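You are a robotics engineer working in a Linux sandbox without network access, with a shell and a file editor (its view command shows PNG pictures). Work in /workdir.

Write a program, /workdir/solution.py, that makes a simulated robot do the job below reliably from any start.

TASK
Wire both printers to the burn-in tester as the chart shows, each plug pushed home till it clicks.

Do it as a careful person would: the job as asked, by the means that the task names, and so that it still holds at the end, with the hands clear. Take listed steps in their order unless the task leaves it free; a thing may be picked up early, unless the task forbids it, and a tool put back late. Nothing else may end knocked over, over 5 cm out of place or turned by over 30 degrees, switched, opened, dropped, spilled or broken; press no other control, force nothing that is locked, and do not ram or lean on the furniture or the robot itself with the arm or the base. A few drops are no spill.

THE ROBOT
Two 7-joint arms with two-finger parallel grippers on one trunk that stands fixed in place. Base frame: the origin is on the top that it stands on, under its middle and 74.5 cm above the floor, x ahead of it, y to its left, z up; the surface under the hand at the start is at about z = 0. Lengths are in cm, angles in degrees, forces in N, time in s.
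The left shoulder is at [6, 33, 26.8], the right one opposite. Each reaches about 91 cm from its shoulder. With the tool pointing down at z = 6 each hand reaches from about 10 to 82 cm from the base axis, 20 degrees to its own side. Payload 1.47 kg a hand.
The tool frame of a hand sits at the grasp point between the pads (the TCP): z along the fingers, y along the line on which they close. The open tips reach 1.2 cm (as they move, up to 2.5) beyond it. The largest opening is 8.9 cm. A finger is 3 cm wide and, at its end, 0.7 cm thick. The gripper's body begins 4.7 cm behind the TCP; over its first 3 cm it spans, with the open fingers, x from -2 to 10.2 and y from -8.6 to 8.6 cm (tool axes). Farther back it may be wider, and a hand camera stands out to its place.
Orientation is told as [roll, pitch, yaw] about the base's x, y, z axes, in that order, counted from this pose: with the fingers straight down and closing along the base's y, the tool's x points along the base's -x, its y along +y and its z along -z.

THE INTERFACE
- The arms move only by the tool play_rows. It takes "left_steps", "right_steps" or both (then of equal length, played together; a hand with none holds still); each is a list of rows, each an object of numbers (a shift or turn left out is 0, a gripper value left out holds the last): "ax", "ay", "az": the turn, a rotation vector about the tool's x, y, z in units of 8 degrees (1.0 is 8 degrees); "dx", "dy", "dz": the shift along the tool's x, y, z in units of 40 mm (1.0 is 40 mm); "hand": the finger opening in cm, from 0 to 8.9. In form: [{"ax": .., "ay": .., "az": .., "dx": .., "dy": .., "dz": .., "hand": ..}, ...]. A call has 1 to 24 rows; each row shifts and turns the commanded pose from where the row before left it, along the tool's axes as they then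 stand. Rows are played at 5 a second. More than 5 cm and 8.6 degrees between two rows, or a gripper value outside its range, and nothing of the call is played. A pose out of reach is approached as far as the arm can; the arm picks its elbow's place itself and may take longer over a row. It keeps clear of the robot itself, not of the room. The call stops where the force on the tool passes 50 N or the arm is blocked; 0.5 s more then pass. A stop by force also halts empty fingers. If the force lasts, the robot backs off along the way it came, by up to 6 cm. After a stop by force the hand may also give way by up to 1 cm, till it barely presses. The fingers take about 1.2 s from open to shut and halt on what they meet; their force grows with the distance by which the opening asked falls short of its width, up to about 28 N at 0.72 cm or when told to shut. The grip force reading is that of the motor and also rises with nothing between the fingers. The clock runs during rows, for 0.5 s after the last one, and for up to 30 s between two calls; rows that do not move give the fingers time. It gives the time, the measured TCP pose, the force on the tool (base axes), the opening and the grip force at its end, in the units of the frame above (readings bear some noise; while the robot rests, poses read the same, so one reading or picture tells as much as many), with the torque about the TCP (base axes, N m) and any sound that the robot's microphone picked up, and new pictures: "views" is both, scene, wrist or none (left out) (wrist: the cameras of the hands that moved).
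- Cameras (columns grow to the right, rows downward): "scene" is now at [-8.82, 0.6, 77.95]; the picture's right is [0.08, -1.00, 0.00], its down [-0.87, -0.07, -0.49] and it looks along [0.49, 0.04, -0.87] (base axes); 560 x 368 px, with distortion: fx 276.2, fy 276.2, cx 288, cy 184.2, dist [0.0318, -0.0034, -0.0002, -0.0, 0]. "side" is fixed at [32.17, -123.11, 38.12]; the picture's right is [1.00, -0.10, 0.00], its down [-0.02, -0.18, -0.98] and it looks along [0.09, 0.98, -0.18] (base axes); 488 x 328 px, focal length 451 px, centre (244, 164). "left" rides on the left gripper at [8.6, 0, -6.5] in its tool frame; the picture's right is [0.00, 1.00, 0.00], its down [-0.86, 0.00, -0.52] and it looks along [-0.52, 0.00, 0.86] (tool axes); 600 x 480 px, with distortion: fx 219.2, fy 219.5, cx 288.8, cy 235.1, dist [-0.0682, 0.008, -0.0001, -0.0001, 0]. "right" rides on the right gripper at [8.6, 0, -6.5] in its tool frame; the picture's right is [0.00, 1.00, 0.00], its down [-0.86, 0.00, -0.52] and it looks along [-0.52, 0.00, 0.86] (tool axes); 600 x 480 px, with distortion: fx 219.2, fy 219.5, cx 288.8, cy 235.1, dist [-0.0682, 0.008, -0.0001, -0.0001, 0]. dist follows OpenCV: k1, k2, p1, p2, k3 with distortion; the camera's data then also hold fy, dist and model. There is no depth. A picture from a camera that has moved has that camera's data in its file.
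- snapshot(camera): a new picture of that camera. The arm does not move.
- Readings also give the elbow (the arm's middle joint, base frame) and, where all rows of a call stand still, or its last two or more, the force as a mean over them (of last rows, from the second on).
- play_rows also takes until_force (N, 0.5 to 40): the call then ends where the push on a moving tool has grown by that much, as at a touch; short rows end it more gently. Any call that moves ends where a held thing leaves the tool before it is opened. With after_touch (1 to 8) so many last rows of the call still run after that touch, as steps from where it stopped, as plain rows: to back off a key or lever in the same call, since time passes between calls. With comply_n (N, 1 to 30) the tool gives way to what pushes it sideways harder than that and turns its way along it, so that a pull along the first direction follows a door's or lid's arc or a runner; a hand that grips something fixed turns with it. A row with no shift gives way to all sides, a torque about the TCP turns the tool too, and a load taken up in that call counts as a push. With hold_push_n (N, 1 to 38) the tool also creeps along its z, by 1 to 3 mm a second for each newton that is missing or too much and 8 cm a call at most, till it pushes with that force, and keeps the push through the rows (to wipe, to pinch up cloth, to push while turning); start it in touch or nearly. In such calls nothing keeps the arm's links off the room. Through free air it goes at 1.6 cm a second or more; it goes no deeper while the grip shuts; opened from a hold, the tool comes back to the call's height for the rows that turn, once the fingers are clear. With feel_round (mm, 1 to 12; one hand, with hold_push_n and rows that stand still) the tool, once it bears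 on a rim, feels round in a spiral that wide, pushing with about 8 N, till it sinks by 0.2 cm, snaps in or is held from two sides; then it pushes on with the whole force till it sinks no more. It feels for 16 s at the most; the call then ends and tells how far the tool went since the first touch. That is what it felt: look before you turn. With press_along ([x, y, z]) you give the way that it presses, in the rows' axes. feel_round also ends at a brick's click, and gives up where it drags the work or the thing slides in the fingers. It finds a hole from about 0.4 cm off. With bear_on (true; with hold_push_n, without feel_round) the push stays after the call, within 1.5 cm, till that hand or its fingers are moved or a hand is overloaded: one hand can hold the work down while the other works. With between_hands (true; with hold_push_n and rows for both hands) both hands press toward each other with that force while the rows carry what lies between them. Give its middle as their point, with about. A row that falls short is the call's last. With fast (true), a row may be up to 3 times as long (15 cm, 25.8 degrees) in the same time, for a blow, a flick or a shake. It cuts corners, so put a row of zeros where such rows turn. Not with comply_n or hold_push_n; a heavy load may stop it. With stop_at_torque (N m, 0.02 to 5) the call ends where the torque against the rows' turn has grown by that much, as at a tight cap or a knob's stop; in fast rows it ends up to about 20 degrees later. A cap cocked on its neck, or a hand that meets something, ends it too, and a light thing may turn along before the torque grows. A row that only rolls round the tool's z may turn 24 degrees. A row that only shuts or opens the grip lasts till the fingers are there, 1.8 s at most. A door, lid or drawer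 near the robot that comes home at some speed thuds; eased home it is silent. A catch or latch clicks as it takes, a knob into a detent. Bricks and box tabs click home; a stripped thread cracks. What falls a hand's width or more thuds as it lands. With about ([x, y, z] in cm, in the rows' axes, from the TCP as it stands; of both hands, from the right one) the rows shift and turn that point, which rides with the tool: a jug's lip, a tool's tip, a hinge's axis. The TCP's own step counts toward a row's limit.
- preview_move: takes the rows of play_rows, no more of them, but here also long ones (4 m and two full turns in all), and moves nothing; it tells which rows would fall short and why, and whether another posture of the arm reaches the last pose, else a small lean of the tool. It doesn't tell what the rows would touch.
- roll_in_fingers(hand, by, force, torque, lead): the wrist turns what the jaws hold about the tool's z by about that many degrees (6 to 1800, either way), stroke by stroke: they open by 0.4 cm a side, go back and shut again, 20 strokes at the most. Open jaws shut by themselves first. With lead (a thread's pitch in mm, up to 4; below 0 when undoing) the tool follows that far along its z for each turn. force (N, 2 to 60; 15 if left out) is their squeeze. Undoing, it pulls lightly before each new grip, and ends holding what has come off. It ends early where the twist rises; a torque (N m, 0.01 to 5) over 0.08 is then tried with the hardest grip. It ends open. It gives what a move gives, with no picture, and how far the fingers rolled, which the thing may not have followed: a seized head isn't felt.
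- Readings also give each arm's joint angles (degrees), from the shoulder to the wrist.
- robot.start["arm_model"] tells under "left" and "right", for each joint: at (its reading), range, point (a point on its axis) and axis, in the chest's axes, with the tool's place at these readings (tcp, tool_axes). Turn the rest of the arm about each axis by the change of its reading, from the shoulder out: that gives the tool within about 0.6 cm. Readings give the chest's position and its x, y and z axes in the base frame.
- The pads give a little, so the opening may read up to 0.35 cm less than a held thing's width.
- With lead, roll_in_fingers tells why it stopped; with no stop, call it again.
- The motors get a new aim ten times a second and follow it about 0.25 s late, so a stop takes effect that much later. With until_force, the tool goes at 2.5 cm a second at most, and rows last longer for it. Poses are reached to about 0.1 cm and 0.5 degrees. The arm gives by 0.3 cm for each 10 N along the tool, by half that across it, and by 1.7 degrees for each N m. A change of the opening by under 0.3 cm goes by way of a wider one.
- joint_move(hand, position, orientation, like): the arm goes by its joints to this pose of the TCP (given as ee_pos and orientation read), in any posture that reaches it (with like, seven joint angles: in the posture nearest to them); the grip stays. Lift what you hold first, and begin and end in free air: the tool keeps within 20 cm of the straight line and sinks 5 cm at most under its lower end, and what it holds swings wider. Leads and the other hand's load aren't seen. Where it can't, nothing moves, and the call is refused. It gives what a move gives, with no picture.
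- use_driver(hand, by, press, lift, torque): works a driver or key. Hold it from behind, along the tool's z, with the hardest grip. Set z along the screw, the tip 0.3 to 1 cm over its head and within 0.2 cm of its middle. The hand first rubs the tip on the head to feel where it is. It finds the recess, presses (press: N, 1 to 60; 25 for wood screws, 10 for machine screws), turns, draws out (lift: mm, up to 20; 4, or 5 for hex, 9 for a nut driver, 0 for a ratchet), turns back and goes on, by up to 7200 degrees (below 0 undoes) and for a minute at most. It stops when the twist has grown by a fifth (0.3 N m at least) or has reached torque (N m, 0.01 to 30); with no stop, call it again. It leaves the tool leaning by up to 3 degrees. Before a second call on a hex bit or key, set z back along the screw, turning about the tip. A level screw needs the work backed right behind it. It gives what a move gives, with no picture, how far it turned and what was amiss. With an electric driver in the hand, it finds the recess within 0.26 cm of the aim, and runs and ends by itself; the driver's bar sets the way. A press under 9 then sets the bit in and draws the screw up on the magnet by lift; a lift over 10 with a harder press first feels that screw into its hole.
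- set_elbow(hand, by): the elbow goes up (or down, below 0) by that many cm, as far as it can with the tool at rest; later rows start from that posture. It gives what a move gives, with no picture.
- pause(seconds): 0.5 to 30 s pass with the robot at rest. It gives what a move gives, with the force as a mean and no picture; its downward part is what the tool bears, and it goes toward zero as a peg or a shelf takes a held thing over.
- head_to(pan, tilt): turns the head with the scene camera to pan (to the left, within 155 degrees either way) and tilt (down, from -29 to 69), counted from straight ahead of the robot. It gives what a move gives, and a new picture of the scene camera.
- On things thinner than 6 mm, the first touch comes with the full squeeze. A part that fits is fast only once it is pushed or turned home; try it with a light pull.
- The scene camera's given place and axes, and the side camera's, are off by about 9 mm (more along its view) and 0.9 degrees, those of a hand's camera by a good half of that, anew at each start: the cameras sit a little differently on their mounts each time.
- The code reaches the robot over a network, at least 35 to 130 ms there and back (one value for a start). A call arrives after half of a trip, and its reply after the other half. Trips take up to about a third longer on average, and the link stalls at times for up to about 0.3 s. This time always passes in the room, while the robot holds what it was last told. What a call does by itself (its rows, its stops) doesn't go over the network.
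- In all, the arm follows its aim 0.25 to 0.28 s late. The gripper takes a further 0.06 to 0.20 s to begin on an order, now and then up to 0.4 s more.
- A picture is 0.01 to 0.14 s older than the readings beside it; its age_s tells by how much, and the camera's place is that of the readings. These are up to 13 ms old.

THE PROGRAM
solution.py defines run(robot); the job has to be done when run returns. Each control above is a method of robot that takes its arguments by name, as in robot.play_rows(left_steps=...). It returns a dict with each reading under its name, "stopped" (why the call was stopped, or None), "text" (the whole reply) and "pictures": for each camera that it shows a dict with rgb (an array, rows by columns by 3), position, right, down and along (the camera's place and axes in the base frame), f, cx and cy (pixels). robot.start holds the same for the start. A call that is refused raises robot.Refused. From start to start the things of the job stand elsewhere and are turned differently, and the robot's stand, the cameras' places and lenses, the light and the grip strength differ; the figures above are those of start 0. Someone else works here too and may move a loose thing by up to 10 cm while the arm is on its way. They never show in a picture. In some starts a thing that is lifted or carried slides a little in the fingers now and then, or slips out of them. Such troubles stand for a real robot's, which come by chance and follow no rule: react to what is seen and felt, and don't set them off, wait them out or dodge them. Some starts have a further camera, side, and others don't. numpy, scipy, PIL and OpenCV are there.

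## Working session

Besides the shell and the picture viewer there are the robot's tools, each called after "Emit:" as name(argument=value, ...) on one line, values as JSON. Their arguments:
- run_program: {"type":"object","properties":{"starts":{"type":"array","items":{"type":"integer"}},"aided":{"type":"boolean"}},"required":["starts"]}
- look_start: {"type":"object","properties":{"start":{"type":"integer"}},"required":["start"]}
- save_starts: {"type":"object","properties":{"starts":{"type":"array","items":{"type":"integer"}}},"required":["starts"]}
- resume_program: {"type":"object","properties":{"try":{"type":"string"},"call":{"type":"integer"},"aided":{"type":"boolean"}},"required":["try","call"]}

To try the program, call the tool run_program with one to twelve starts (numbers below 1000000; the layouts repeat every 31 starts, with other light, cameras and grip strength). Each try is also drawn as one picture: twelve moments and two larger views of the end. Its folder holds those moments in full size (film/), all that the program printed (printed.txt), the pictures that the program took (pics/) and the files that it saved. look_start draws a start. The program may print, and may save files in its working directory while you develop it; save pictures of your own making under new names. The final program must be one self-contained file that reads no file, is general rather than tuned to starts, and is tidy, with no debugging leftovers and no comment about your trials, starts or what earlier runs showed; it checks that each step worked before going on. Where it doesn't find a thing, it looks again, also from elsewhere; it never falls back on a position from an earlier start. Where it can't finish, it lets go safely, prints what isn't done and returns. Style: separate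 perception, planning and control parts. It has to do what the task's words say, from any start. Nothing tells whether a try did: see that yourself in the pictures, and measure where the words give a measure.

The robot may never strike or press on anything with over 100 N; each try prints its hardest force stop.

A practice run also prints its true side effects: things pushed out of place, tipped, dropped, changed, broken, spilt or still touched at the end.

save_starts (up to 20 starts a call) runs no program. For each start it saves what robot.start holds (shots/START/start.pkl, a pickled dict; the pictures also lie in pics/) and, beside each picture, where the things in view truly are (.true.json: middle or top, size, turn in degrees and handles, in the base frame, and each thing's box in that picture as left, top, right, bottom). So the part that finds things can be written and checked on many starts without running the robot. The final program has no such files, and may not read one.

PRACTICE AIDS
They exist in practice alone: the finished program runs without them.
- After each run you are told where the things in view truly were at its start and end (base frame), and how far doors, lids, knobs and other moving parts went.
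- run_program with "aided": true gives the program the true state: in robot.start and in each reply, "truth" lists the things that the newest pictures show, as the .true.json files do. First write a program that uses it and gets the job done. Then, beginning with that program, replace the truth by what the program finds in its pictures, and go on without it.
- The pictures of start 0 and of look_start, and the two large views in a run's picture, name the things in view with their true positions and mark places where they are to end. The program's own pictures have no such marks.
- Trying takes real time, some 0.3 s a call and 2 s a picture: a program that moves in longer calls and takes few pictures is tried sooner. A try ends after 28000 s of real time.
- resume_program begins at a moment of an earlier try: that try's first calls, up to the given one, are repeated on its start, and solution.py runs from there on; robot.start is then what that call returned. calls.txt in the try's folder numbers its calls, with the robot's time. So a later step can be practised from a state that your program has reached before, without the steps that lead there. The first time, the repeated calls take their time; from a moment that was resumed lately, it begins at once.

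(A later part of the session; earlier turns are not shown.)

```bash
cd /workdir && cat src/d_plan.py
```

```text
# ----------------------------------------------------------------------------
# Planning: how to take hold of a plug
# ----------------------------------------------------------------------------

LEANS = (10.0, 5.0)          # of the tool, away from the pin: keeps its body off the devices
FETCH_LEAN = -12.0           # takes the wrist out, to fetch a plug that lies near the arm's foot
TIP_HEIGHT = 0.12            # of the fingers' lowest corner over a held plug's underside
SHOULDER_MARGIN = 0.35       # of the fingers behind the front of a held plug's body
CABLE_OPENING = 1.8          # of the fingers as they come down round a cable
BEND_RADIUS = 2.2            # a cable that is bent more tightly may keep a kink
CARRY_HEIGHT = 6.8           # of a carried plug: clear of the leads that hang in sockets


def hold_on(pose, lean=LEANS[0]):
    """Where the tool stands when it holds a plug that has this pose."""
    corners = np.array([[side * FINGER_WIDTH / 2, 0, -FINGER_REACH] for side in (-1, 1)]) @ turn(pitch=-lean).T
    place = [BODY_LENGTH / 2 - SHOULDER_MARGIN - corners[:, 0].max(), 0,
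             TIP_HEIGHT - BODY_HEIGHT / 2 - corners[:, 2].min()]
    return pose.times(Pose(np.array(place), tool_axes(pitch=-lean)))


def levelled(pose):
    """A plug's pose without its roll, and without more pitch than its height allows."""
    lift = pose.place[2] - BODY_HEIGHT / 2
    if lift < 0.12:
        return Pose(np.r_[pose.place[:2], BODY_HEIGHT / 2], turn(yaw=heading(pose.ahead)))
    steepest = min(np.degrees((lift + 0.1) / (BODY_LENGTH / 2)), 25)
    pitch = np.clip(-np.degrees(np.arcsin(pose.ahead[2])), -steepest, steepest)
    return Pose(pose.place, turn(pitch=pitch, yaw=heading(pose.ahead)))


@lru_cache(maxsize=64)
def hand_outline(opening):
    """Corners of the fingers, the links, the body and the camera, in the tool's frame."""
    half, edge = opening / 2, FINGER_WIDTH / 2
    sections = [(edge, half + PAD_THICKNESS, FINGER_REACH), (edge, half + 2.0, -1.0),
                (edge, 5.8, -4.5), (edge, 6.5, -7.5), (3.0, 2.5, -7.7)]
    return np.array([(i * x, j * y, z) for x, y, z in sections for i in (-1, 1) for j in np.linspace(-1, 1, 7)]
                    + [(10.5, j * 2.5, -4.7) for j in (-1, 1)])


def clear_of_devices(tool, opening, front):
    depth, side, height = front.to_local(tool.to_base(hand_outline(opening))).T
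    return not np.any((depth > -0.25) & (np.abs(side) < ROW_HALF_WIDTH + PLATE_RIM) & (height < DEVICE_HEIGHT + 0.5))


def at_height(pose, height):
    return pose.shifted((height - pose.place[2]) * UP)


def raised(tool, height):
    return tool.shifted(-height * tool.axes[:, 2])


@dataclass
class Grasp:
    """The open fingers come down at `slide` along a plug's axis and slide from there to
    the plug.  Shut, they draw it to `leave`, where nothing lies over it, and rise."""
    plug: Pose
    opening: float
    twist: float             # of the tool against the plug, which the fingers turn into line
    slide: float
    leave: float
    lean: float = LEANS[0]
    cost: float = 0.0

    def tool(self, along=0.0):
        tool = hold_on(Pose(self.plug.place, turn(yaw=self.twist) @ self.plug.axes), self.lean)
        lowest = tool.to_base(hand_outline(self.opening))[:, 2].min()
        return tool.shifted(max(TIP_HEIGHT - lowest, 0) * UP + along * unit(self.plug.ahead * [1, 1, 0]))

    def fits(self, front):
        return all(clear_of_devices(self.tool(along), self.opening, front) for along in (0, self.slide, self.leave))

    def held(self, tool):
        """The plug's pose in the tool's frame, once the fingers have shut with the tool there."""
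        along, _, down = tool.to_local(self.plug.place)
        return Pose(np.array([along, 0.0, down]), tool_axes(pitch=-self.lean).T)


def covered_area(points):
    """The area of the ground plan that some points of the grid take up."""
    return len(np.unique(np.rint(points[:, :2] / CELL), axis=0)) * CELL ** 2


def in_way_of_fingers(tool, opening, points, margin=0.2):
    """Which points lie under a finger, and which between the fingers, as they come down."""
    x, y, z = tool.to_local(points).T
    thickness = np.where(z > FINGER_REACH - 1.3, PAD_THICKNESS, 2 * PAD_THICKNESS)
    passed = (np.abs(x) < FINGER_WIDTH / 2 + margin) & (z < FINGER_REACH + 0.45)
    between = passed & (np.abs(y) < opening / 2 - margin)
    return passed & ~between & (np.abs(y) < opening / 2 + thickness + margin), between


def grasp_cost(grasp, cables, bodies):
    """How much the cables and the other plugs' bodies hinder a grasp.  A plug that is drawn
    forward must not be threaded under a cable: that would hook the two leads together."""
    hanging = cables[:, 2] > 1.0
    along, across, height = grasp.plug.to_local(cables).T
    beside = np.abs(across) > 0.45
    above = cables[:, 2] > grasp.plug.place[2] + 0.7
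    landing, halfway, tool = (grasp.tool(part * grasp.slide) for part in (1, 0.5, 0))
    under, between = in_way_of_fingers(landing, grasp.opening, cables)
    swept, pinched = in_way_of_fingers(tool, grasp.opening, cables)
    cost = (1.5 * covered_area(cables[hanging & under | above & between])
            + 0.35 * covered_area(cables[~hanging & (under | pinched & beside)])
            + 0.12 * covered_area(cables[swept & ~under]))
    if grasp.leave > 0:
        threaded = (along > 0) & (along < grasp.leave + BODY_LENGTH) & (np.abs(across) < 1.0) & (height > -0.2)
        cost += 1.5 * (covered_area(cables[threaded]) > 0.25)
    for pose in (landing, halfway, tool):
        cost += 1.5 * covered_area(bodies[np.logical_or(*in_way_of_fingers(pose, grasp.opening, bodies))])
    return cost


def way_out(plug, cables):
    """How far a plug must go backward to come out from under the cables that cross it."""
    x, y, z = plug.pose.to_local(cables).T
    tip = BODY_LENGTH / 2 + PIN_LENGTH[plug.kind]
    over = (np.abs(y) < 2.0) & (x > -BODY_LENGTH / 2) & (x < tip + 0.5) & (z > 0.4)
    return tip + 1.2 - np.percentile(x[over], 20) if covered_area(cables[over]) > 0.25 else 0.0


def bodies_beside(plug, plugs):
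    return np.concatenate([np.zeros((0, 3))] + [other.points() for other in plugs if other is not plug])


def plan_grasps(plug, plugs, cables, front, lean=LEANS[0]):
    """The best grasp of a plug for each twist of the tool, the cheapest first."""
    def near(points):
        return points[np.linalg.norm(points - plug.pose.place, axis=1) < 10]

    cables = near(cables)
    bodies = near(bodies_beside(plug, plugs))
    pose, backing, grasps = levelled(plug.pose), way_out(plug, cables), []
    for twist in (0, -13, 13, -26, 26):
        options = []
        for play, slide in itertools.product((1.2, 0.7, 2.0), (0, -1, 1, -2, 2, -3, 3, -4, 4, -5.5, 5.5)):
            opening = BODY_WIDTH[plug.kind] + play + 4 * abs(np.sin(np.radians(twist)))
            grasp = Grasp(pose, opening, twist, slide, slide if slide > 0 else min(slide, -backing), lean)
            if grasp.fits(front):
                grasp.cost = (grasp_cost(grasp, cables, bodies)
                              + 0.1 * abs(slide) + 0.025 * abs(twist) + 0.1 * abs(play - 1.2))
                options.append(grasp)
        grasps += sorted(options, key=lambda grasp: grasp.cost)[:1]
    return sorted(grasps, key=lambda grasp: grasp.cost)


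def carry_route(start, home, kind, front):
    """Poses of a held plug on its way from `start` to a stand above the front of its socket."""
    route = []
    tip = front.to_local(start.to_base([BODY_LENGTH / 2 + PIN_LENGTH[kind], 0, 0]))
    if tip[0] > -0.6:
        start = start.shifted(-(tip[0] + 1.0) * front.ahead)
        route.append(start)
    lifted = at_height(start, CARRY_HEIGHT)
    route.append(lifted)
    depth = front.to_local(lifted.place)[0]
    if depth > -7 and abs(heading(lifted.ahead @ front.axes)) > 15:
        route.append(lifted.shifted(-(7 + depth) * front.ahead))
    stand = home.shifted(-(PIN_LENGTH[kind] + 1.8) * home.ahead)
    return route + [at_height(stand, CARRY_HEIGHT)]


def held_along(route, held):
    """Where the tool stands as the plug that it holds goes along a route."""
    return [pose.times(held.inverse()) for pose in route]


def setting_down(start, spot):
    """Poses of a held plug on its way from `start` to a spot on the table."""
    return [at_height(start, CARRY_HEIGHT), at_height(spot, CARRY_HEIGHT), spot.shifted(0.1 * UP)]


# ----------------------------------------------------------------------------
# Planning: how the leads run, and where a plug lies free
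# ----------------------------------------------------------------------------

def lead_course(a, b):
    """Roughly how a lead runs from one plug to the other when they have these poses."""
    t, pull = np.linspace(0, 1, 30)[:, None], np.arange(1.0, 30.0)[:, None, None]
    tails = [pose.to_base([-BODY_LENGTH / 2 - BOOT_LENGTH, 0, 0]) for pose in (a, b)]
    courses = ((1 - t) ** 3 * tails[0] + 3 * t * (1 - t) ** 2 * (tails[0] - pull * a.ahead)
               + t ** 3 * tails[1] + 3 * t ** 2 * (1 - t) * (tails[1] - pull * b.ahead))
    lengths = np.linalg.norm(np.diff(courses, axis=1), axis=2).sum(axis=1)
    course = courses[np.argmin(np.abs(lengths - CABLE_LENGTH - 0.5))]
    return np.r_[[a.place], course - 2.0 * np.sin(np.pi * t) ** 2 * UP, [b.place]]


def crosses(one, other):
    """Whether two lines of points cross, seen from above."""
    def parts(line, points):
        way, offset = np.diff(line[:, :2], axis=0)[:, None], points[None, :, :2] - line[:-1, None, :2]
        side = way[..., 0] * offset[..., 1] > way[..., 1] * offset[..., 0]
        return side[:, :-1] != side[:, 1:]

    return bool(np.any(parts(one, other) & parts(other, one).T))


def lies_free(plug, bench):
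    """Whether the half of its cable that is next to a plug is seen to touch no other lead."""
    course = bench.lead_of(plug).course_from(plug)
    others = [lead.cable for lead in bench.all_leads if plug not in lead.ends and lead.cable is not None]
    others = np.concatenate(others + [bodies_beside(plug, bench.plugs)])
    return course is not None and cdist(course[:len(course) // 2, :2], others[:, :2]).min() > 1.0


def hooks(line, course, place, home):
    """Whether a lead that runs under another's line would wind round it as its plug goes from a place to its home."""
    return crosses(line, course) and crosses(line, np.array([place, home.to_base([-4, 0, 0])]))


def folding(course):
    """Above 0 where a lead is folded so tightly that a kink may stay."""
    ways = np.diff(course[1:-1, :2], axis=0)
    arcs = np.cumsum(np.linalg.norm(ways, axis=1))
    headings = np.unwrap(np.arctan2(ways[:, 1], ways[:, 0]))
    curvature = np.abs(np.interp(arcs + 4.0, arcs, headings) - headings).max() / 4.0
    return max(curvature * BEND_RADIUS - 1, 0)


def cable_needed(place, way, end):
    """The length of cable that leaves a place in one direction, turns gently and runs to an end."""
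    angle = np.arccos(np.clip(unit(way) @ unit(end - place), -1, 1))
    return distance(place, end) + BEND_RADIUS * (angle - np.sin(angle))


def burial(place, points):
    """How badly things at these points, the higher the worse, would crowd a plug: 0 to 1."""
    apart = np.linalg.norm(points[:, :2] - place[:2], axis=1)
    return float(np.max(np.clip((points[:, 2] - 0.8) / 2, 0.15, 1) * np.exp(-(apart / 3.0) ** 2), initial=0.0))


def foreign_points(plug, bench):
    """Points of the other leads' cables, and of all other plugs."""
    cables, own = bench.cables, bench.lead_of(plug).cable
    if own is not None:
        cables = cables[cdist(cables[:, :2], own[:, :2]).min(axis=1) > 0.65]
    return cables, bodies_beside(plug, bench.plugs)


def free_spot(plug, bench, near, home, front, coming=()):
    """A pose on the table, not far from a place, from which a plug is easily taken to its socket.
    `coming` lists the courses of leads that are yet to be hung."""
    cables, bodies = foreign_points(plug, bench)
    crowd = np.concatenate([cables, bodies + 3 * UP, *coming])
    mate = bench.lead_of(plug).mate(plug)

    def cost(spot):
        effort = min(strain(hand, hold_on(spot), hold_on(home)) for hand in SHOULDERS)
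        on_cable = np.any((np.abs(spot.to_local(cables)[:, :2]) < [2.6, 1.8]).all(axis=1))
        total = burial(spot.place, crowd) + 0.5 * on_cable + 0.015 * distance(spot.place, near) + 0.15 * effort
        if mate:
            course = lead_course(spot, mate.pose)
            total += (max(distance(spot.place, mate.tail) - 0.7 * CABLE_LENGTH, 0) + folding(course)
                      + 0.6 * sum(hooks(line, course, spot.place, home) for line in coming))
        return total

    return min((Pose(front.to_base([depth, front.to_local(near)[1] + side, BODY_HEIGHT / 2]), front.axes)
                for depth in np.arange(-17.0, -6.0) for side in np.arange(-12.0, 13.0)), key=cost)


@dataclass
class Drag:
    """The fingers pinch a cable at `tool` and draw it, with its plug, to `goal`."""
    tool: Pose
    goal: Pose
    cost: float


def plan_drags(plug, bench, front):
    """Ways to draw a plug out into the open by its cable, the most promising first."""
    lead = bench.lead_of(plug)
    course, mate = lead.course_from(plug), lead.mate(plug)
    if course is None:
        return []
    cables, bodies = foreign_points(plug, bench)
    solid, crowd = np.r_[cables, bodies], np.r_[cables, bodies + 3 * UP]
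    arcs = np.r_[0, np.cumsum(np.linalg.norm(np.diff(course, axis=0), axis=1))]
    drags = []
    for i in range(3, min(np.searchsorted(arcs, 18.0), len(course) - 3), 2):
        heights = bench.cables[np.linalg.norm(bench.cables[:, :2] - course[i, :2], axis=1) < 0.5, 2]
        if not len(heights):
            continue
        onward = unit(course[i + 2] - course[i - 2])
        yaw = (heading(onward) + 115) % 180 - 115
        tips = max(np.percentile(heights, 30) - 0.6, TIP_HEIGHT)
        tool = Pose(np.r_[course[i, :2], tips + FINGER_REACH], tool_axes(yaw=yaw))
        if not clear_of_devices(tool, CABLE_OPENING, front):
            continue
        hindered = covered_area(solid[np.logical_or(*in_way_of_fingers(tool, CABLE_OPENING, solid, 0.35))])
        hindered += 0.5 * np.ptp(heights) * (np.ptp(heights) > 1.0)
        for way, length in itertools.product((0, -40, 40, -80, 80), (4.0, 7.0, 10.0)):
            goal = tool.shifted(-length * turn(yaw=way) @ front.ahead + 0.5 * UP)
            edge = at_height(goal, tips).place + FINGER_WIDTH / 2 * onward
            needed = cable_needed(edge, onward, mate.tail) if mate and mate.socket else 0.0
            lack = max(needed + arcs[i] + FINGER_WIDTH - CABLE_LENGTH, 0)
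            if lack > 5.0 or not clear_of_devices(goal, CABLE_OPENING, front):
                continue
            back = (plug.pose.place - goal.place) * [1, 1, 0]
            trailing = min(distance(course[i], plug.pose.place) + 0.5, np.linalg.norm(back))
            end = goal.place + trailing * unit(back)
            caught = max(burial(tool.place + part * (goal.place - tool.place), crowd) for part in (0.3, 0.6, 1.0))
            cost = (2 * hindered + 2 * burial(end, crowd) + caught + 0.2 * max(front.to_local(end)[0] + 9, 0)
                    + 0.5 * max(3 - distance(end[:2], plug.pose.place[:2]), 0)
                    + 0.004 * abs(heading(back)) + 0.02 * arcs[i] + 0.01 * length + 0.5 * lack)
            if mate and mate.socket:
                cost += 2 * folding(lead_course(Pose(end, turn(yaw=heading(back))), mate.pose))
            drags.append(Drag(tool, goal, cost))
    return sorted(drags, key=lambda drag: drag.cost)


# ----------------------------------------------------------------------------
# Planning: what suits an arm
# ----------------------------------------------------------------------------

def wrist_of(hand, tool):
    """For an arm with its elbow up: the wrist's distance from the shoulder, its bearing
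    (inward counts up), and how far the last joint stands from the gap between its stops."""
    offset = tool.to_base([0, 0, -WRIST_LENGTH])[:2] - SHOULDERS[hand]
    slack = INWARD[hand] * (heading(offset) - heading(tool.left) + 90)
    return float(np.linalg.norm(offset)), INWARD[hand] * heading(offset), (slack + 90) % 360 - 90


def in_range(hand, tool):
    """Whether the arm is neither too short nor too folded for a pose, and the hand is off the robot."""
    parts = tool.to_base([[0, 0, 0], [0, 0, -WRIST_LENGTH]])[:, :2]
    off_robot = tool.place[0] > 13 and cdist(parts, list(SHOULDERS.values())).min() > 16
    return off_robot and 18.5 < wrist_of(hand, tool)[0] < 70.5


def cramp(hand, tool):
    """Above 0 where a pose makes the elbow swing outward and down."""
    radius, _, slack = wrist_of(hand, tool)
    return max(30 - radius, 0) / 5 + max(30 - slack, 0) / 25


def stretch(hand, tool):
    """Above 0 where the arm is so straight that it gives way sideways as it pushes."""
    return max(wrist_of(hand, tool)[0] - 56, 0) / 6


def strain(hand, pick, place):
    """How ill it suits an arm to take a thing at one pose and to push or leave it at another."""
    return cramp(hand, pick) + cramp(hand, place) + stretch(hand, pick) / 2 + stretch(hand, place)


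def clear_of_wall(hand, tool, wall):
    """Whether the hand, the wrist and the swung-out elbow stay off the wall on the left."""
    radius, _, slack = wrist_of(hand, tool)
    elbow = SHOULDERS[hand][1] + np.interp(radius, [10, 20, 35, 50], [28, 17, 10, 0]) + 0.17 * max(35 - slack, 0)
    return max(elbow, tool.to_base([0, 0, -WRIST_LENGTH])[1], tool.place[1] + 3) + 8 < wall


def viewpoints(hand, tool):
    """Tool poses that give the camera about the same view, the best for this arm first."""
    options = []
    for yaw, ahead, side in itertools.product((0, 10, 20, 30, 40), (0, 3, 6), range(-15, 19, 3)):
        camera = tool.to_base(CAMERA_PLACE)
        swing = Pose(camera + [ahead, side, 0], turn(yaw=-INWARD[hand] * yaw))
        pose = swing.times(tool.shifted(-camera))
        if stretch(hand, pose) < 1.3 and in_range(hand, pose):
            options.append((cramp(hand, pose) ** 2 + yaw / 60 + (ahead + abs(side)) / 6, pose))
    return [pose for _, pose in sorted(options, key=lambda option: option[0])]


# ----------------------------------------------------------------------------
# Planning: which plug goes where, and which goes first
# ----------------------------------------------------------------------------

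def assign_sockets(bench, wiring, homes):
    """{plug: socket}: seated plugs stay, and the others keep their order from left to right."""
    def cost(targets):
        return sum(1e6 * (plug.socket not in (None, socket)) + distance(plug.pose.place, homes[socket].place) ** 2
                   for plug, socket in targets.items())

    targets = {}
    for kind, leads in bench.leads.items():
        ends = leads[0].ends + leads[1].ends
        options = [{plug: (name, kind) for plug, name in zip(ends, first + second) if plug}
                   for one, other in itertools.permutations(wiring.items())
                   for first in (one, one[::-1]) for second in (other, other[::-1])]
        targets.update(min(options, key=cost))
    return targets


def outlook(bench, targets, homes):
    """For each plug still to be moved, the least trouble that lies ahead if it goes first:
    plugs that come to lie under hanging leads, and leads that get hooked round each other."""
    todo = [plug for plug, socket in targets.items() if plug.socket != socket]
    leads = [tuple(lead.ends) for lead in bench.all_leads if None not in lead.ends]

    @lru_cache(maxsize=None)
    def course(ends, moved):
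        return lead_course(*[homes[targets[end]] if end in moved else end.pose for end in ends])

    @lru_cache(maxsize=None)
    def trouble(plug, own, own_moved, ends, moved):
        """What one lead does to the move of a plug: (burial, hooking)."""
        line = course(ends, moved)
        if plug in ends:
            return burial(plug.pose.place, line[:12] if plug is ends[1] else line[-12:]), 0.0
        hanging = moved or any(end.socket for end in ends)
        hooked = own and hanging and hooks(line, course(own, own_moved), plug.pose.place, homes[targets[plug]])
        return burial(plug.pose.place, line), 0.6 * bool(hooked)

    def troubles(plug, moved):
        own = next((ends for ends in leads if plug in ends), ())
        return np.sum([(0.0, 0.0)] + [trouble(plug, own, moved.intersection(own), ends, moved.intersection(ends))
                                      for ends in leads], axis=0)

    @lru_cache(maxsize=None)
    def rest(moved):
        return min((troubles(plug, moved).sum() + rest(moved | {plug}) for plug in todo if plug not in moved),
                   default=0.0)

    return {plug: troubles(plug, frozenset())[1] + rest(frozenset([plug])) for plug in todo}


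@dataclass
class Step:
    plug: Plug
    socket: tuple
    grasps: list
    cost: float
    aside: Pose = None       # where the plug goes for now, if not into its socket

    @property
    def hindrance(self):
        return self.grasps[0].cost if self.grasps else np.inf


def plan_steps(bench, targets, homes, front, failures):
    """The moves that could come next, the most promising first."""
    taken = {plug.socket for plug in bench.plugs}
    steps = []
    for plug, ahead in outlook(bench, targets, homes).items():
        step = Step(plug, targets[plug], plan_grasps(plug, bench.plugs, bench.cables, front), ahead)
        is_first = all(other.socket is None for other in bench.plugs if other.kind == plug.kind)
        step.cost += 0.4 * np.tanh(step.hindrance) + 0.6 * failures[step.socket]
        step.cost += 0.0 if bench.sure[plug.kind] or is_first else 5.0
        if step.socket not in taken and (plug.socket is None or bench.sure[plug.kind]):
            steps.append(step)
    return sorted(steps, key=lambda step: step.cost)


def plan_asides(steps, bench, targets, homes, front):
    """Moves that take plugs out of the way which the first step would bury under its lead."""
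    first, asides = steps[0], []
    mate = bench.lead_of(first.plug).mate(first.plug)
    if mate is None:
        return asides
    course = lead_course(homes[first.socket], mate.pose)
    for step in steps[1:]:
        plug = step.plug
        easy = plug is not mate and plug.socket is None and step.hindrance < 0.6 and lies_free(plug, bench)
        if easy and burial(plug.pose.place, course) > 0.6:
            coming = [lead_course(*[homes[targets[end]] for end in lead.ends])
                      for lead in bench.all_leads if None not in lead.ends and plug not in lead.ends]
            spot = free_spot(plug, bench, plug.pose.place, homes[step.socket], front, [course] + coming)
            asides.append(replace(step, aside=spot))
    return asides
```

```bash
cd /workdir && cat src/c_leads.py; cat dev_tail.py; cat log.sh res.py
```

```text
# ----------------------------------------------------------------------------
# Perception: plugs and cables
# ----------------------------------------------------------------------------

CELL = 0.2
GRID_X, GRID_Y = np.arange(-40, 13, CELL), np.arange(-56, 56, CELL)
GRID_Z = np.arange(0.2, 7.0, 0.3)
EDGE_RADIUS = 0.12
FLAT, ALONG = (0, 1, 5), (0,)    # the freedoms of a plug on the table, and in a socket


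@dataclass(eq=False)
class Plug:
    """A plug; its pose sits in the middle of its body, with x toward the pin."""
    kind: str
    pose: Pose
    socket: tuple = None     # (name, kind) once it is home in one
    gap: float = 0.0         # by how much it stands out of that socket

    @property
    def tail(self):
        return self.pose.to_base([-BODY_LENGTH / 2 - BOOT_LENGTH, 0, 0])

    def points(self):
        """Points all over the body and the pin."""
        half = BODY_WIDTH[self.kind] / 2
        body = itertools.product(np.linspace(-1.4, 1.4, 11), np.linspace(-half, half, 5), (-0.6, 0, 0.6))
        pin = itertools.product(1.4 + np.linspace(0, PIN_LENGTH[self.kind], 5), np.array([-0.6, 0, 0.6]) * half, [0])
        return self.pose.to_base(list(body) + list(pin))


@dataclass
class Lead:
    ends: list               # its two plugs; None for one that is not found
    cable: np.ndarray        # its course from the first to the second, if traced

    def course_from(self, plug):
        return self.cable if plug is self.ends[0] or self.cable is None else self.cable[::-1]

    def mate(self, plug):
        return self.ends[1] if plug is self.ends[0] else self.ends[0]


def outline_distance(pixels, corners):
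    """Distance of pixels from the convex outline of some corners; below 0 inside."""
    hull = corners[cv2.convexHull(corners.astype(np.float32), returnPoints=False)[:, 0]]
    edges = np.roll(hull, -1, axis=0) - hull
    normals = np.stack([edges[:, 1], -edges[:, 0]], axis=1) / (np.linalg.norm(edges, axis=1)[:, None] + 1e-9)
    return (pixels @ normals.T - (hull * normals).sum(axis=1)).max(axis=1)


def plug_distance(view, pixels, kind, pose):
    """Distance of pixels from the outline of a plug's coloured parts; below 0 inside."""
    half = np.array([BODY_LENGTH, BODY_WIDTH[kind], BODY_HEIGHT]) / 2 - EDGE_RADIUS
    body = view.project(pose.to_base(half * list(itertools.product((-1, 1), repeat=3))))
    ring = np.array([[0, np.cos(a), np.sin(a)] for a in np.arange(8) * np.pi / 4])
    boot = np.r_[0.36 * ring - [BODY_LENGTH / 2, 0, 0], 0.29 * ring - [BODY_LENGTH / 2 + BOOT_LENGTH, 0, 0]]
    rounding = EDGE_RADIUS * view.focal[0] / view.pose.to_local(pose.place)[2]
    return np.minimum(outline_distance(pixels, body) - rounding,
                      outline_distance(pixels, view.project(pose.to_base(boot))))


def plug_window(view, kind, pose, margin):
    """Usable pixels near a plug's outline, and how much of its colour each shows."""
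    corners = view.project(pose.to_base(list(itertools.product((-2.6, 1.6), (-0.9, 0.9), (-0.8, 0.8)))))
    if corners.min() < -100:
        return np.zeros((0, 2)), np.zeros(0)
    margin *= view.focal[0] / view.pose.to_local(pose.place)[2]
    low = np.maximum(corners.min(axis=0) - margin, 0).astype(int)
    high = np.minimum(corners.max(axis=0) + margin, view.clear.shape[::-1]).astype(int)
    u, v = (grid.ravel() for grid in np.meshgrid(np.arange(low[0], high[0]), np.arange(low[1], high[1])))
    pixels = np.stack([u, v], axis=1).astype(float)
    other = view.colour[DATA if kind == POWER else POWER]
    usable = (view.clear[v, u] > 0) & (other[v, u] < 0.3) & (plug_distance(view, pixels, kind, pose) < margin)
    return pixels[usable], view.colour[kind][v[usable], u[usable]]


def fit_plug(views, kind, pose, free=range(6), margin=0.6):
    """The pose that best explains a plug's outline in several views, and for each view
    that sees it the share of that outline which is not in the plug's colour.
    `free` lists which of the three shifts and three turns may change."""
    windows = [(view, *plug_window(view, kind, pose, margin)) for view in views]
    windows = [window for window in windows if len(window[1]) > 100]
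    if not windows:
        return pose, []
    ways = np.eye(6)[list(free)]

    def cost(change, blur):
        moved = pose.nudged(change @ ways)
        misfits = [(np.clip(0.5 - plug_distance(view, pixels, kind, moved) / blur, 0, 1) - seen)
                   for view, pixels, seen in windows]
        lying = [3 * (moved.place[2] - BODY_HEIGHT / 2), 8 * moved.axes[2, 0], 20 * moved.axes[2, 1]]
        return np.concatenate(misfits + [lying])

    def slopes(change, blur):
        return np.stack([(cost(change + step, blur) - cost(change - step, blur)) / 0.02
                         for step in 0.01 * np.eye(len(ways))], axis=1)

    change = np.zeros(len(ways))
    for blur in (5.0, 2.0):
        change = least_squares(cost, change, slopes, args=(blur,), x_scale=ways @ [1, 1, 1, .5, .5, .5], max_nfev=12).x
    pose = pose.nudged(change @ ways)
    insides = [seen[plug_distance(view, pixels, kind, pose) < -0.7] for view, pixels, seen in windows]
    return pose, [float(np.mean(inside < 0.5)) for inside in insides if len(inside) > 20]


def shifts_in_hand(view, kind, pose):
    """How far ahead of where a pose has them the rear and the front of a plug between the fingers are seen."""
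    x, y = np.meshgrid(np.arange(-5, 7, 0.05), np.linspace(-0.4, 0.4, 9) * BODY_WIDTH[kind], indexing="ij")
    points = pose.to_base(np.stack([x, y, np.zeros_like(x)], axis=-1))

    def ends(coloured):
        body = ndimage.binary_opening(coloured.reshape(x.shape).mean(axis=1) > 0.8, iterations=15)
        return x[body, 0][[0, -1]] if body.any() else np.full(2, np.inf)

    seen = view.sample(view.colour[POWER] + view.colour[DATA], points) > 0.25
    return ends(seen) - ends(plug_distance(view, view.project(points.reshape(-1, 3)), kind, pose) < 0)


def among_devices(places):
    """Which places, in the frame of the tester's front, lie in the row of devices."""
    return (places[..., 0] > -0.1) & (np.abs(places[..., 1]) < ROW_HALF_WIDTH)


def behind_printer(view, places, front):
    """Which places, in the frame of the tester's front, a printer's flank hides from a view."""
    eye = front.to_local(view.pose.place)
    rays = places - eye
    part = (np.sign(places[:, 1]) * ROW_HALF_WIDTH - eye[1]) / (rays[:, 1] + 1e-6)
    depth, _, height = (eye + part[:, None] * rays).T
    return (part > 0) & (part < 1) & (depth > -0.3) & (height < DEVICE_HEIGHT + 0.3)


def carve(views, front):
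    """For each kind of lead, the cells of the grid that every view shows as coloured,
    and those among them on whose colour the views agree."""
    cells = np.stack(np.meshgrid(GRID_X, GRID_Y, GRID_Z, indexing="ij"), axis=-1).astype(np.float32)
    places = cells.reshape(-1, 3)
    points = front.to_base(places).astype(np.float32)
    alive = np.flatnonzero(~among_devices(places))
    sights, yellow = np.zeros(len(points), np.int8), np.zeros(len(points), np.float32)
    for view in views:
        u, v = np.rint(view.project(points[alive])).astype(int).T
        seen = (u >= 0) & (v >= 0) & (u < view.clear.shape[1]) & (v < view.clear.shape[0])
        seen[seen] = (view.clear[v[seen], u[seen]] > 0) & ~behind_printer(view, places[alive[seen]], front)
        power, data = (view.colour[kind][v[seen], u[seen]] for kind in KINDS)
        sights[alive[seen]] += 1
        yellow[alive[seen]] += np.sign(data - power)
        alive = np.delete(alive, np.flatnonzero(seen)[power + data < 0.22])
    alive = alive[sights[alive] >= 2]
    solids = {kind: np.zeros(cells.shape[:3], bool) for kind in KINDS}
    solids[POWER].flat[alive[yellow[alive] <= 0]] = True
    solids[DATA].flat[alive[yellow[alive] >= 0]] = True
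    return solids, {kind: solids[kind] & (np.abs(yellow) >= 2).reshape(cells.shape[:3]) for kind in KINDS}


def grid_points(solid, front):
    i, j, k = np.nonzero(solid)
    return front.to_base(np.stack([GRID_X[i], GRID_Y[j], GRID_Z[k]], axis=1))


def plug_guesses(solid, front):
    """Rough poses of plugs, best first: a thick body with a boot at one end only."""
    thick = ndimage.binary_opening(solid, np.ones((3, 3, 3)))
    body, anything = thick.any(axis=2).astype(np.float32), solid.any(axis=2).astype(np.float32)
    x, y = np.meshgrid(*[np.arange(-16, 17) * CELL] * 2, indexing="ij")
    yaws, scores = np.arange(0, 360, 7.5), []
    for yaw in np.radians(yaws):
        along, across = x * np.cos(yaw) + y * np.sin(yaw), np.abs(y * np.cos(yaw) - x * np.sin(yaw))

        def mean_of(image, zone):
            return cv2.filter2D(image, -1, (zone / zone.sum()).astype(np.float32), borderType=cv2.BORDER_CONSTANT)

        scores.append(mean_of(body, (np.abs(along) < 1.3) & (across < 0.62))
                      - 0.5 * mean_of(body, (np.abs(along) < 2.6) & (across > 0.9) & (across < 1.3))
                      + 0.3 * mean_of(anything, (along < -1.7) & (along > -3.0) & (across < 0.25))
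                      - 0.3 * mean_of(anything, (along > 1.8) & (along < 2.8) & (across < 0.6)))
    best, best_yaw = np.max(scores, axis=0), yaws[np.argmax(scores, axis=0)]
    guesses = []
    for i, j in sorted(zip(*np.nonzero((best == ndimage.maximum_filter(best, 7)) & (best > 0.6))),
                       key=lambda cell: -best[cell]):
        heights = GRID_Z[thick[i, j]] if thick[i, j].any() else [0.0]
        place = [GRID_X[i], GRID_Y[j], max(np.min(heights) + 0.3, BODY_HEIGHT / 2)]
        guesses.append(front.times(Pose(np.array(place), turn(yaw=best_yaw[i, j]))))
    return guesses


def find_plugs(views, solid, front, kind, seated):
    """The loose plugs of one kind, beside those that are seated in sockets."""
    def is_new(pose):
        return (all(distance(pose.place, plug.pose.place) > 1.2 and not overlaps(pose, plug.pose) for plug in plugs)
                and not hidden_by_plugs(views, pose.place[None], plugs)[0])

    plugs = list(seated)
    for guess in plug_guesses(solid, front)[:10]:
        if len(plugs) == 4:
            break
        if all(distance(guess.place, plug.pose.place) > 1.2 for plug in plugs):
            places = front.to_local(Plug(kind, guess).points())
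            open_views = [view for view in views if not behind_printer(view, places, front).any()]
            pose, bare = fit_plug(open_views, kind, guess)
            if max(bare, default=1.0) < 0.2 and is_new(pose) and not among_devices(front.to_local(pose.place)):
                plugs.append(Plug(kind, pose))
    return plugs[len(seated):]


def overlaps(pose, other):
    return bool((np.abs(other.to_local(pose.place)) < [3.0, 1.0, 1.2]).all())


def trace_cables(own, other, front, plugs):
    """{(a, b): (cost, path)}: the smoothest way along the colour from plug a to plug b."""
    steps = np.array([(3, 0), (3, 1), (2, 2), (1, 3), (0, 3), (-1, 3), (-2, 2), (-3, 1)])
    steps = np.r_[steps, -steps]
    toll = np.where(own, 0.0, np.where(other, 0.7, 5.0))
    for plug in plugs:
        cells = grid_cells(plug.points(), front)
        toll[tuple(cells.T)] = 3.0
    cells = np.argwhere(ndimage.binary_dilation(own, iterations=8))
    number = np.full(own.shape, -1)
    number[tuple(cells.T)] = np.arange(len(cells))
    sources, targets, costs = [], [], []
    for k, step in enumerate(steps):
        ends = np.clip(cells + step, 0, np.array(own.shape) - 1)
        valid = number[tuple(ends.T)] >= 0
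        cost = CELL * np.hypot(*step) * (0.1 + (toll[tuple(ends.T)] + toll[tuple(((cells + ends) // 2).T)]) / 2)
        for bend in (-1, 0, 1):
            sources.append(np.flatnonzero(valid) * 16 + (k + bend) % 16)
            targets.append(number[tuple(ends[valid].T)] * 16 + k)
            costs.append(cost[valid] + 0.25 * abs(bend))
    graph = sparse.csr_matrix((np.concatenate(costs), (np.concatenate(sources), np.concatenate(targets))),
                              shape=(16 * len(cells),) * 2)

    def nodes(plug, way):
        near = np.flatnonzero(np.linalg.norm(cells - grid_cells(plug.tail, front), axis=1) < 2.1)
        aligned = np.flatnonzero(steps @ (way * plug.pose.ahead @ front.axes)[:2] > 2.5)
        return (near[:, None] * 16 + aligned).ravel()

    found = {}
    for a, plug in enumerate(plugs[:-1]):
        if not len(nodes(plug, -1)):
            continue
        total, before, _ = dijkstra(graph, indices=nodes(plug, -1), min_only=True, return_predecessors=True)
        for b in range(a + 1, len(plugs)):
            ends = nodes(plugs[b], 1)
            if len(ends) and np.isfinite(total[ends].min()):
                chain = [ends[np.argmin(total[ends])]]
                while before[chain[-1]] >= 0:
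                    chain.append(before[chain[-1]])
                i, j = cells[np.array(chain[::-1]) // 16].T
                path = front.to_base(np.stack([GRID_X[i], GRID_Y[j], np.full(len(i), CABLE_RADIUS)], axis=1))
                length = np.linalg.norm(np.diff(path, axis=0), axis=1).sum()
                found[a, b] = (total[chain[0]] + 1.5 * max(abs(length - CABLE_LENGTH) - 1.5, 0), path)
    return found


def grid_cells(points, front):
    cells = np.rint((front.to_local(points)[..., :2] - [GRID_X[0], GRID_Y[0]]) / CELL).astype(int)
    return np.clip(cells, 0, [len(GRID_X) - 1, len(GRID_Y) - 1])


def shift_since(known, ends):
    """How far the ends of two leads would have moved since they were known; seated ones count more."""
    before = known[0].ends + known[1].ends
    orders = [first + second for one, other in itertools.permutations(ends)
              for first in (one, one[::-1]) for second in (other, other[::-1])]
    return min(sum((3.0 if old.socket else 0.5) * min(distance(old.pose.place, new.pose.place), 12.0)
                   for old, new in zip(before, order) if old and new) for order in orders)


def join_plugs(plugs, traces, known):
    """Pair up to four plugs into two leads, and tell whether that pairing is beyond doubt."""
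    def ends_of(pairing):
        return [[plugs[i] if i < len(plugs) else None for i in pair] for pair in pairing]

    def cost(pairing):
        traced = sum(min(traces[pair][0], 40.0) if pair in traces else 40.0 for pair in pairing)
        return traced + (shift_since(known, ends_of(pairing)) if known else 0.0)

    best, second, _ = sorted([((0, 1), (2, 3)), ((0, 2), (1, 3)), ((0, 3), (1, 2))], key=cost)
    leads = [Lead(ends, traces[pair][1] if pair in traces else None) for pair, ends in zip(best, ends_of(best))]
    return leads, bool(cost(second) - cost(best) > 4.0)


@dataclass
class Bench:
    """What lies and hangs in front of the devices."""
    plugs: list
    leads: dict              # the two leads of each kind
    sure: dict               # for each kind, whether its plugs are paired beyond doubt
    cables: np.ndarray       # points of all cables

    @property
    def complete(self):
        return len(self.plugs) == 8 and all(self.sure.values())

    @property
    def all_leads(self):
        return self.leads[POWER] + self.leads[DATA]

    def lead_of(self, plug):
        return next(lead for lead in self.leads[plug.kind] if plug in lead.ends)


def seated_plugs(views, homes):
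    """The plugs in the sockets where they clicked, unless the views show them gone.
    One that has come loose stays in the list, without its socket."""
    plugs = []
    for (name, kind), home in homes.items():
        pose, bare = fit_plug(views, kind, home, ALONG)
        if not bare or np.median(bare) < 0.35:
            gap = -home.to_local(pose.place)[0]
            plugs.append(Plug(kind, home, (name, kind), gap) if gap < 0.24 else Plug(kind, pose))
    return plugs


def model_bench(views, front, homes, known):
    """`homes` tells where plugs should be seated, `known` how the leads were last seen."""
    solids, agreed = carve(views, front)
    seated = seated_plugs(views, homes)
    plugs, cables, leads, sure = [], [], {}, {}
    for kind, other in (KINDS, KINDS[::-1]):
        ends = [plug for plug in seated if plug.kind == kind]
        ends += find_plugs(views, solids[kind], front, kind, ends)
        traces = trace_cables(solids[kind].any(axis=2), solids[other].any(axis=2), front, ends)
        leads[kind], sure[kind] = join_plugs(ends, traces, known.get(kind))
        points = grid_points(agreed[kind], front)
        cables.append(points[~hidden_by_plugs(views, points, ends)])
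        plugs += ends
    return Bench(plugs, leads, sure, np.concatenate(cables))


def still_coloured(views, points):
    """Which points none of the views shows bare."""
    kept = np.ones(len(points), bool)
    for view in views if len(points) else []:
        colour = cv2.dilate(view.colour[POWER] + view.colour[DATA], np.ones((5, 5), np.uint8))
        kept &= view.sample(np.where(view.clear > 0, colour, np.float32(1)), points[None], outside=1.0)[0] > 0.22
    return kept


def hidden_by_plugs(views, points, plugs):
    """Which carved points owe their colour to a plug in all views that show them."""
    hidden = np.zeros(len(points), bool)
    for plug in plugs:
        near = np.flatnonzero(np.linalg.norm(points - plug.pose.place, axis=1) < 5)
        on_plug = np.zeros(len(near), int)
        off_plug = np.zeros(len(near), int)
        for view in views:
            pixels = view.project(points[near])
            seen = view.sample(view.clear, points[None, near])[0] > 0 if len(near) else np.zeros(0, bool)
            if seen.any():
                covered = plug_distance(view, pixels, plug.kind, plug.pose) < 2.0
                on_plug += seen & covered
                off_plug += seen & ~covered
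        hidden[near[(on_plug > 0) & (off_plug <= 1)]] = True
    return hidden




# ---- development only ----
import pickle, time, functools
np.set_printoptions(precision=2, suppress=True, linewidth=200)
LOG=[]
def _pics(views): return [dict(p={k:v for k,v in w.picture.items()},clear=np.packbits(w.clear>0),pose=(w.pose.place,w.pose.axes)) for w in views]
def _wrap(cls,name,after,before=None):
    static=isinstance(cls.__dict__[name],staticmethod)
    f=getattr(cls,name)
    def g(self,*a,**k):
        if before: before(self,*a)
        try: r=f(*a,**k) if static else f(self,*a,**k)
        except Trouble as t:
            after(self,t,*a); raise
        after(self,r,*a); return r
    setattr(cls,name,g)
def _t(job): return 't%.0f'%job.right.readings['time']
def _stop(arm): return (arm.readings.get("stopped") or "").split('; the commanded')[0].replace('stopped in ','').replace('the force on the tool changed by as much as was asked','force').replace('\n',' ')[:110]
def _st(arm): return '%s %s F%s w%.2f %s %s'%(arm.hand[0],arm.pose.place,arm.reading('contact_force').round(),arm.width,_stop(arm),arm.heard)
_init=Job.__init__
def init(self,robot):
    global JOB; JOB=self; _init(self,robot)
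Job.__init__=init
def _prep(job,r): print(_t(job),'prepare',job.front.place if job.front else None,job.wiring,'wall',job.wall,'left' if job.left.mount is not None else 'NO LEFT')
_cal=calibrate
def calibrate(pictures,start):
    c=_cal(pictures,start); print('cal',{k:len(v) for k,v in pictures.items()},c and c.pairs.mean(axis=(0,1))); return c
_mb=model_bench
N=[0]
def model_bench(views,front,homes,known):
    b=_mb(views,front,homes,known); N[0]+=1
    pickle.dump(dict(views=_pics(views),front=(front.place,front.axes),homes={k:(v.place,v.axes) for k,v in JOB.homes.items()},clicked=list(homes),known={k:[[e and (e.pose.place,e.socket) for e in l.ends] for l in v] for k,v in known.items()},wiring=JOB.wiring,wall=JOB.wall,left=JOB.left.mount,right=JOB.right.mount),open('survey%02d.pkl'%N[0],'wb'))
    n=sum(p.socket is not None for p in b.plugs)
    print(_t(JOB),'survey',N[0],len(views),'views',len(b.plugs),'plugs',n,'seated of',len(homes),'' if b.complete and n==len(homes) else 'DOUBT %s'%list(b.sure.values()))
    return b
def _arm(job,r,step,b): print(' step',*step.socket,job.front.to_local(step.plug.pose.place),'yaw %.0f'%heading(step.plug.pose.ahead),'cost %.2f grasp %.2f'%(step.cost,step.grasps[0].cost), r if isinstance(r,Trouble) else '%s strain %.1f lean %d %s'%(r[0].hand,strain(r[0].hand,r[1].tool(),hold_on(job.homes[step.socket])),r[1].lean,('ASIDE %s'%job.front.to_local(r[2].place) if step.aside else 'FETCH') if r[2] else ''))
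def _close(job,g,arm,step,*a):
    if isinstance(g,Trouble): return
    p=g.plug; print('  close d',step.plug.pose.to_local(p.place),'z %.2f pitch %.0f'%(p.place[2],np.degrees(p.ahead[2])),'open %.1f twist %d slide %.1f leave %.1f cost %.2f'%(g.opening,g.twist,g.slide,g.leave,g.cost))
def _held(job,arm,*a):
    if arm.width<1.9 and HELD_PICS:
        LOG.append(dict(view=_pics([arm.look()])[0],tool=(arm.pose.place,arm.pose.axes),width=arm.width,n=N[0])); pickle.dump(LOG,open('held.pkl','wb'))
HELD_PICS=True
_sh=shifts_in_hand
def shifts_in_hand(view,kind,pose):
    r=_sh(view,kind,pose); print('  hand',r)
    LOG.append(dict(view=_pics([view])[0],plug=(pose.place,pose.axes),kind=kind,width=JOB.working.width,n=N[0])); pickle.dump(LOG,open('held.pkl','wb'))
    return r
def _pick(j,r,arm,*a):
    arm.heard=''; print('  pick',_st(arm),r if isinstance(r,Trouble) else r.place-a[1].held(a[1].tool()).place)
_wrap(Job,'prepare',_prep); _wrap(Job,'choose_grasp',_arm); _wrap(Job,'look_closely',_close); _wrap(Job,'pick',_pick)
_wrap(Job,'push_home',lambda j,r,arm,kind,held,home: print('  push',_st(arm),'off',arm.pose.times(held).place-home.place,r or ''))
_wrap(Job,'draw_out',lambda j,r,step,b: print('  DRAG',*step.socket,j.front.to_local(step.plug.pose.place),'hind %.2f'%step.hindrance,r,j.working.hand))
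_wrap(Job,'press_again',lambda j,r,p,b: print('  REPRESS',*p.socket,'%.2f'%p.gap,r))
P0=[0]
_wrap(Job,'seat',lambda j,r,arm: print('  seat',arm.pose.place-P0[0],_stop(arm)),lambda j,arm: P0.__setitem__(0,arm.pose.place))
_wrap(Job,'put_down',lambda j,r,arm,*a: print('  PUT',_st(arm)))
_play=Arm.play
W=[99,99]
def play(self,rows,**k):
    p=self.pose.place; r=_play(self,rows,**k); s=self.readings.get('stopped') or ''
    if k.get('hold_push_n')==22: pass
    elif 'hold_push_n' in k: print('  FEEL' if 'feel_round' in k else '  PRESS','from',p,_st(self))
    elif s and 'as much as was asked' not in s: print('  STOP',_st(self))
    if k.get('until_force')==6 and s and self.width>1.9: print('  HOOKED',_st(self))
    h=str(self.readings.get('heard') or '')
    if h and h!='snap' and 'snap' not in h: print('  HEARD',h,self.pose.place)
    e=self.reading('elbow'); W[0]=min(W[0],e[2])
    if self.hand=='left': W[1]=min(W[1],JOB.wall-e[1])
    return r
Arm.play=play
_un=Arm.untwist
def untwist(self,pose):
    a=self.reading('joint angles'); _un(self,pose); print('  untwist',self.hand,a.astype(int),self.reading('joint angles').astype(int),_stop(self))
Arm.untwist=untwist
_reach=Arm.reaches
def reaches(self,*poses):
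    rows = rows_through(self.pose, poses, stride=400.0, swing=400.0)
    t=self.robot.preview_move(**{f"{self.hand}_steps": rows})["text"]; ok="every row is in reach" in t
    if not ok: print('  unreach',self.hand[0],*['(%.0f %.0f %.0f r%.0f a%.0f)'%(*p.place,*wrist_of(self.hand,p)[::2]) for p in poses],t.split('\n')[0][:230])
    return ok
Arm.reaches=reaches
_go=Arm.go
def go(self,*poses,**k):
    try: _go(self,*poses,**k)
    except Trouble:
        if not self.readings['stopped']: print('  SHORT',self.pose.place,poses[-1].place,self.reading('joint angles').astype(int),self.readings['text'].split('\n')[0][:200])
        raise
Arm.go=go
RESUME=None
def _mount(d):
    m=View(d['p']).given.inverse().times(Pose(*d['pose'])); return np.r_[m.place,Rotation.from_matrix(m.axes).as_rotvec()]
if RESUME:
    def prepare(job):
        D=RESUME; job.front=Pose(*map(np.array,D['front'])); job.homes={k:Pose(*map(np.array,v)) for k,v in D['homes'].items()}; job.wiring=D['wiring']; job.wall=D['wall']
        job.clicked=set(D['clicked']); job.known={k:[Lead([e and Plug(k,Pose(np.array(e[0]),np.eye(3)),e[1]) for e in l],None) for l in v] for k,v in D['known'].items()}
        job.right.mount=np.array(D['right']); job.left.mount=np.array(D['left']); job.working=job.right
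    Job.prepare=prepare
    mat_left_edge=lambda v:0
    _V=View
    def init(self,robot):
        global JOB; JOB=self
        robot.start.setdefault('pictures',{})['scene']=robot.snapshot(camera='scene')['pictures']['scene']; 
        r=robot.pause(seconds=.5); r['pictures']=robot.start['pictures']; robot.start.update(r); _init(self,robot)
    Job.__init__=init
import builtins
_out=open('log.txt','w')
def print(*a): builtins.print(*a,file=_out,flush=True)
_run=run
def run(robot):
    try: _run(robot)
    finally:
        L=open('log.txt').read().splitlines()
        builtins.print('surveys',N[0],*['%s %d'%(k,sum(k in l for l in L)) for k in ('looking','FEEL',' PRESS','REPRESS','DRAG','STOP','DOUBT','HOOKED','HEARD','SHORT','unreach','FETCH','ASIDE','STRAIGHT','its side') if any(k in l for l in L)],'elbow z %.0f wall %.0f'%tuple(W),[l[:150] for l in L if l.startswith(('Both','Not fin'))])
# usage: log.sh rundir : compact log
cut -c1-260 $1/log.txt | sed -e 's/ (right hand)//; s/ (left hand)//; s/np.False_/F/g; s/np.True_/T/g; s/  */ /g; s/; looking again//; s/\[ /[/g' 
"""res.py run survey [rounds]: build solution.py that resumes with the state of that survey; prints the call to resume from."""
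import sys,pickle,re,os,numpy as np
os.system('sh mk.sh')
from sol import *
r,n=sys.argv[1],int(sys.argv[2]); D=pickle.load(open(f'runs/{r}/survey{n:02d}.pkl','rb'))
def mount(d):
    m=View(d['p']).given.inverse().times(Pose(*d['pose'])); return np.r_[m.place,Rotation.from_matrix(m.axes).as_rotvec()]
L=open(f'runs/{r}/log.txt').read()
if 'left' not in D:
    D['right']=mount(D['views'][0]); ms=[mount(e['view']) for e in pickle.load(open(f'runs/{r}/held.pkl','rb'))]
    D['left']=max(ms,key=lambda m:np.abs(m-D['right']).max()); D['wall']=float(re.search(r'wall ([\d.]+)',L)[1])
del D['views']
def plain(x):
    if isinstance(x,np.ndarray): return x.tolist()
    if isinstance(x,dict): return {k:plain(v) for k,v in x.items()}
    if isinstance(x,(list,tuple)): return type(x)(plain(v) for v in x)
    return x
s=open('solution.py').read().replace('RESUME=None','RESUME=%r\nMOST_ROUNDS=%s'%(plain(D),sys.argv[3] if len(sys.argv)>3 else 36))
open('solution.py','w').write(s)
t=float(re.search(r't(\d+) survey %d '%n,L)[1])
print([l for l in open(f'runs/{r}/calls.txt').read().splitlines() if abs(float(l.split()[1])-t)<1 and 'snap' in l])
```

```bash
cd /workdir && sh log.sh runs/035_start317 | awk '/survey 28 /,/survey 32 /' | cut -c1-220; grep -l HOOKED runs/0[2-3]*/log.txt | head -20; grep -h HOOKED runs/0[1-3]*/log.txt | cut -c1-160 | head -30
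```

```text
t2125 survey 28 5 views 8 plugs 7 seated of 7 
 step C data [-8.19 -16.52 1.26] yaw -91 cost 11.62 grasp 0.64 right strain 0.0 lean 10 
 close d [-0.02 0.09 0. ] z 1.26 pitch 11 open 2.7 twist 0 slide -5.5 leave -5.5 cost 0.61
 pick r [35.72 -12.21 3.29] F[0. -0. 0.] w0.00 the fingers stand at 0.0 cm, which is not on the plug
C data: the fingers stand at 0.0 cm, which is not on the plug
t2173 survey 29 5 views 8 plugs 7 seated of 7 
 HOOKED l [30.43 -1.89 12.41] F[5. -1. -2.] w2.01 row 2: force 
 HOOKED l [30.13 -2.08 11.02] F[5. -4. -3.] w5.97 row 1: force 
 HOOKED l [30.1 -2.05 11.03] F[4. -3. -2.] w5.96 row 1: force 
 DRAG C data [-8.02 -18.6 1.24] hind 0.72 True left
 HEARD pop [49.61 48.27 20.02]
t2236 survey 30 5 views 8 plugs 5 seated of 7 DOUBT [True, True]
 step white power [-1.75 -19.08 4.21] yaw -0 cost 2.27 grasp 0.00 left strain 0.5 lean 10 
 close d [-0.12 0.11 0. ] z 4.21 pitch -0 open 2.5 twist 0 slide 0.0 leave 0.0 cost 0.00
 pick l [41.05 -15.86 6.39] F[-2. 3. 0.] w1.37 [-0.03 0. -0.03]
 HEARD pop [39.51 -15.93 6.35]
 push l [41.52 -16.17 6.46] F[-0. -0. 1.] w1.37 row 17: force snap off [0.05 -0.07 0.08] 
 seat [-0.36 -0.02 -0.13] 
t2305 survey 31 5 views 8 plugs 6 seated of 7 DOUBT [True, True]
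 step C power [-11.23 -5.83 0.67] yaw 36 cost 2.66 grasp 0.00 right strain 0.6 lean 10 
 close d [-0.09 0.01 -0.02] z 0.65 pitch 0 open 2.5 twist 0 slide 0.0 leave 0.0 cost 0.00
 pick r [31.79 -3.36 2.82] F[0. 0. 0.] w1.27 [0.03 0. -0.04]
 push r [41.42 -2.55 6.4 ] F[-1. 0. 2.] w1.28 row 14: force snap off [-0.15 0.07 0.04] 
 seat [-0.71 -0.06 -0.12] 
t2362 survey 32 5 views 8 plugs 7 seated of 7 
runs/035_start317/log.txt
  HOOKED r [36.93 -3.64 10.76] F[-3. -1.  1.] w2.28 row 2 (right hand): force snap
  HOOKED r [ 41.97 -10.72  11.09] F[-5. -0.  3.] w2.11 row 2 (right hand): force snap
  HOOKED l [ 42.04 -15.92  12.27] F[-1. -1. -0.] w2.27 row 1 (left hand): force snap
  HOOKED r [37.01 -3.47 11.67] F[-4. -0.  1.] w2.31 row 1 (right hand): force snap
  HOOKED l [30.43 -1.89 12.41] F[ 5. -1. -2.] w2.01 row 2 (left hand): force 
  HOOKED l [30.13 -2.08 11.02] F[ 5. -4. -3.] w5.97 row 1 (left hand): force 
  HOOKED l [30.1  -2.05 11.03] F[ 4. -3. -2.] w5.96 row 1 (left hand): force 
  HOOKED r [25.85 -7.22 12.42] F[ 4.  0. -2.] w2.09 row 2 (right hand): force snap
```

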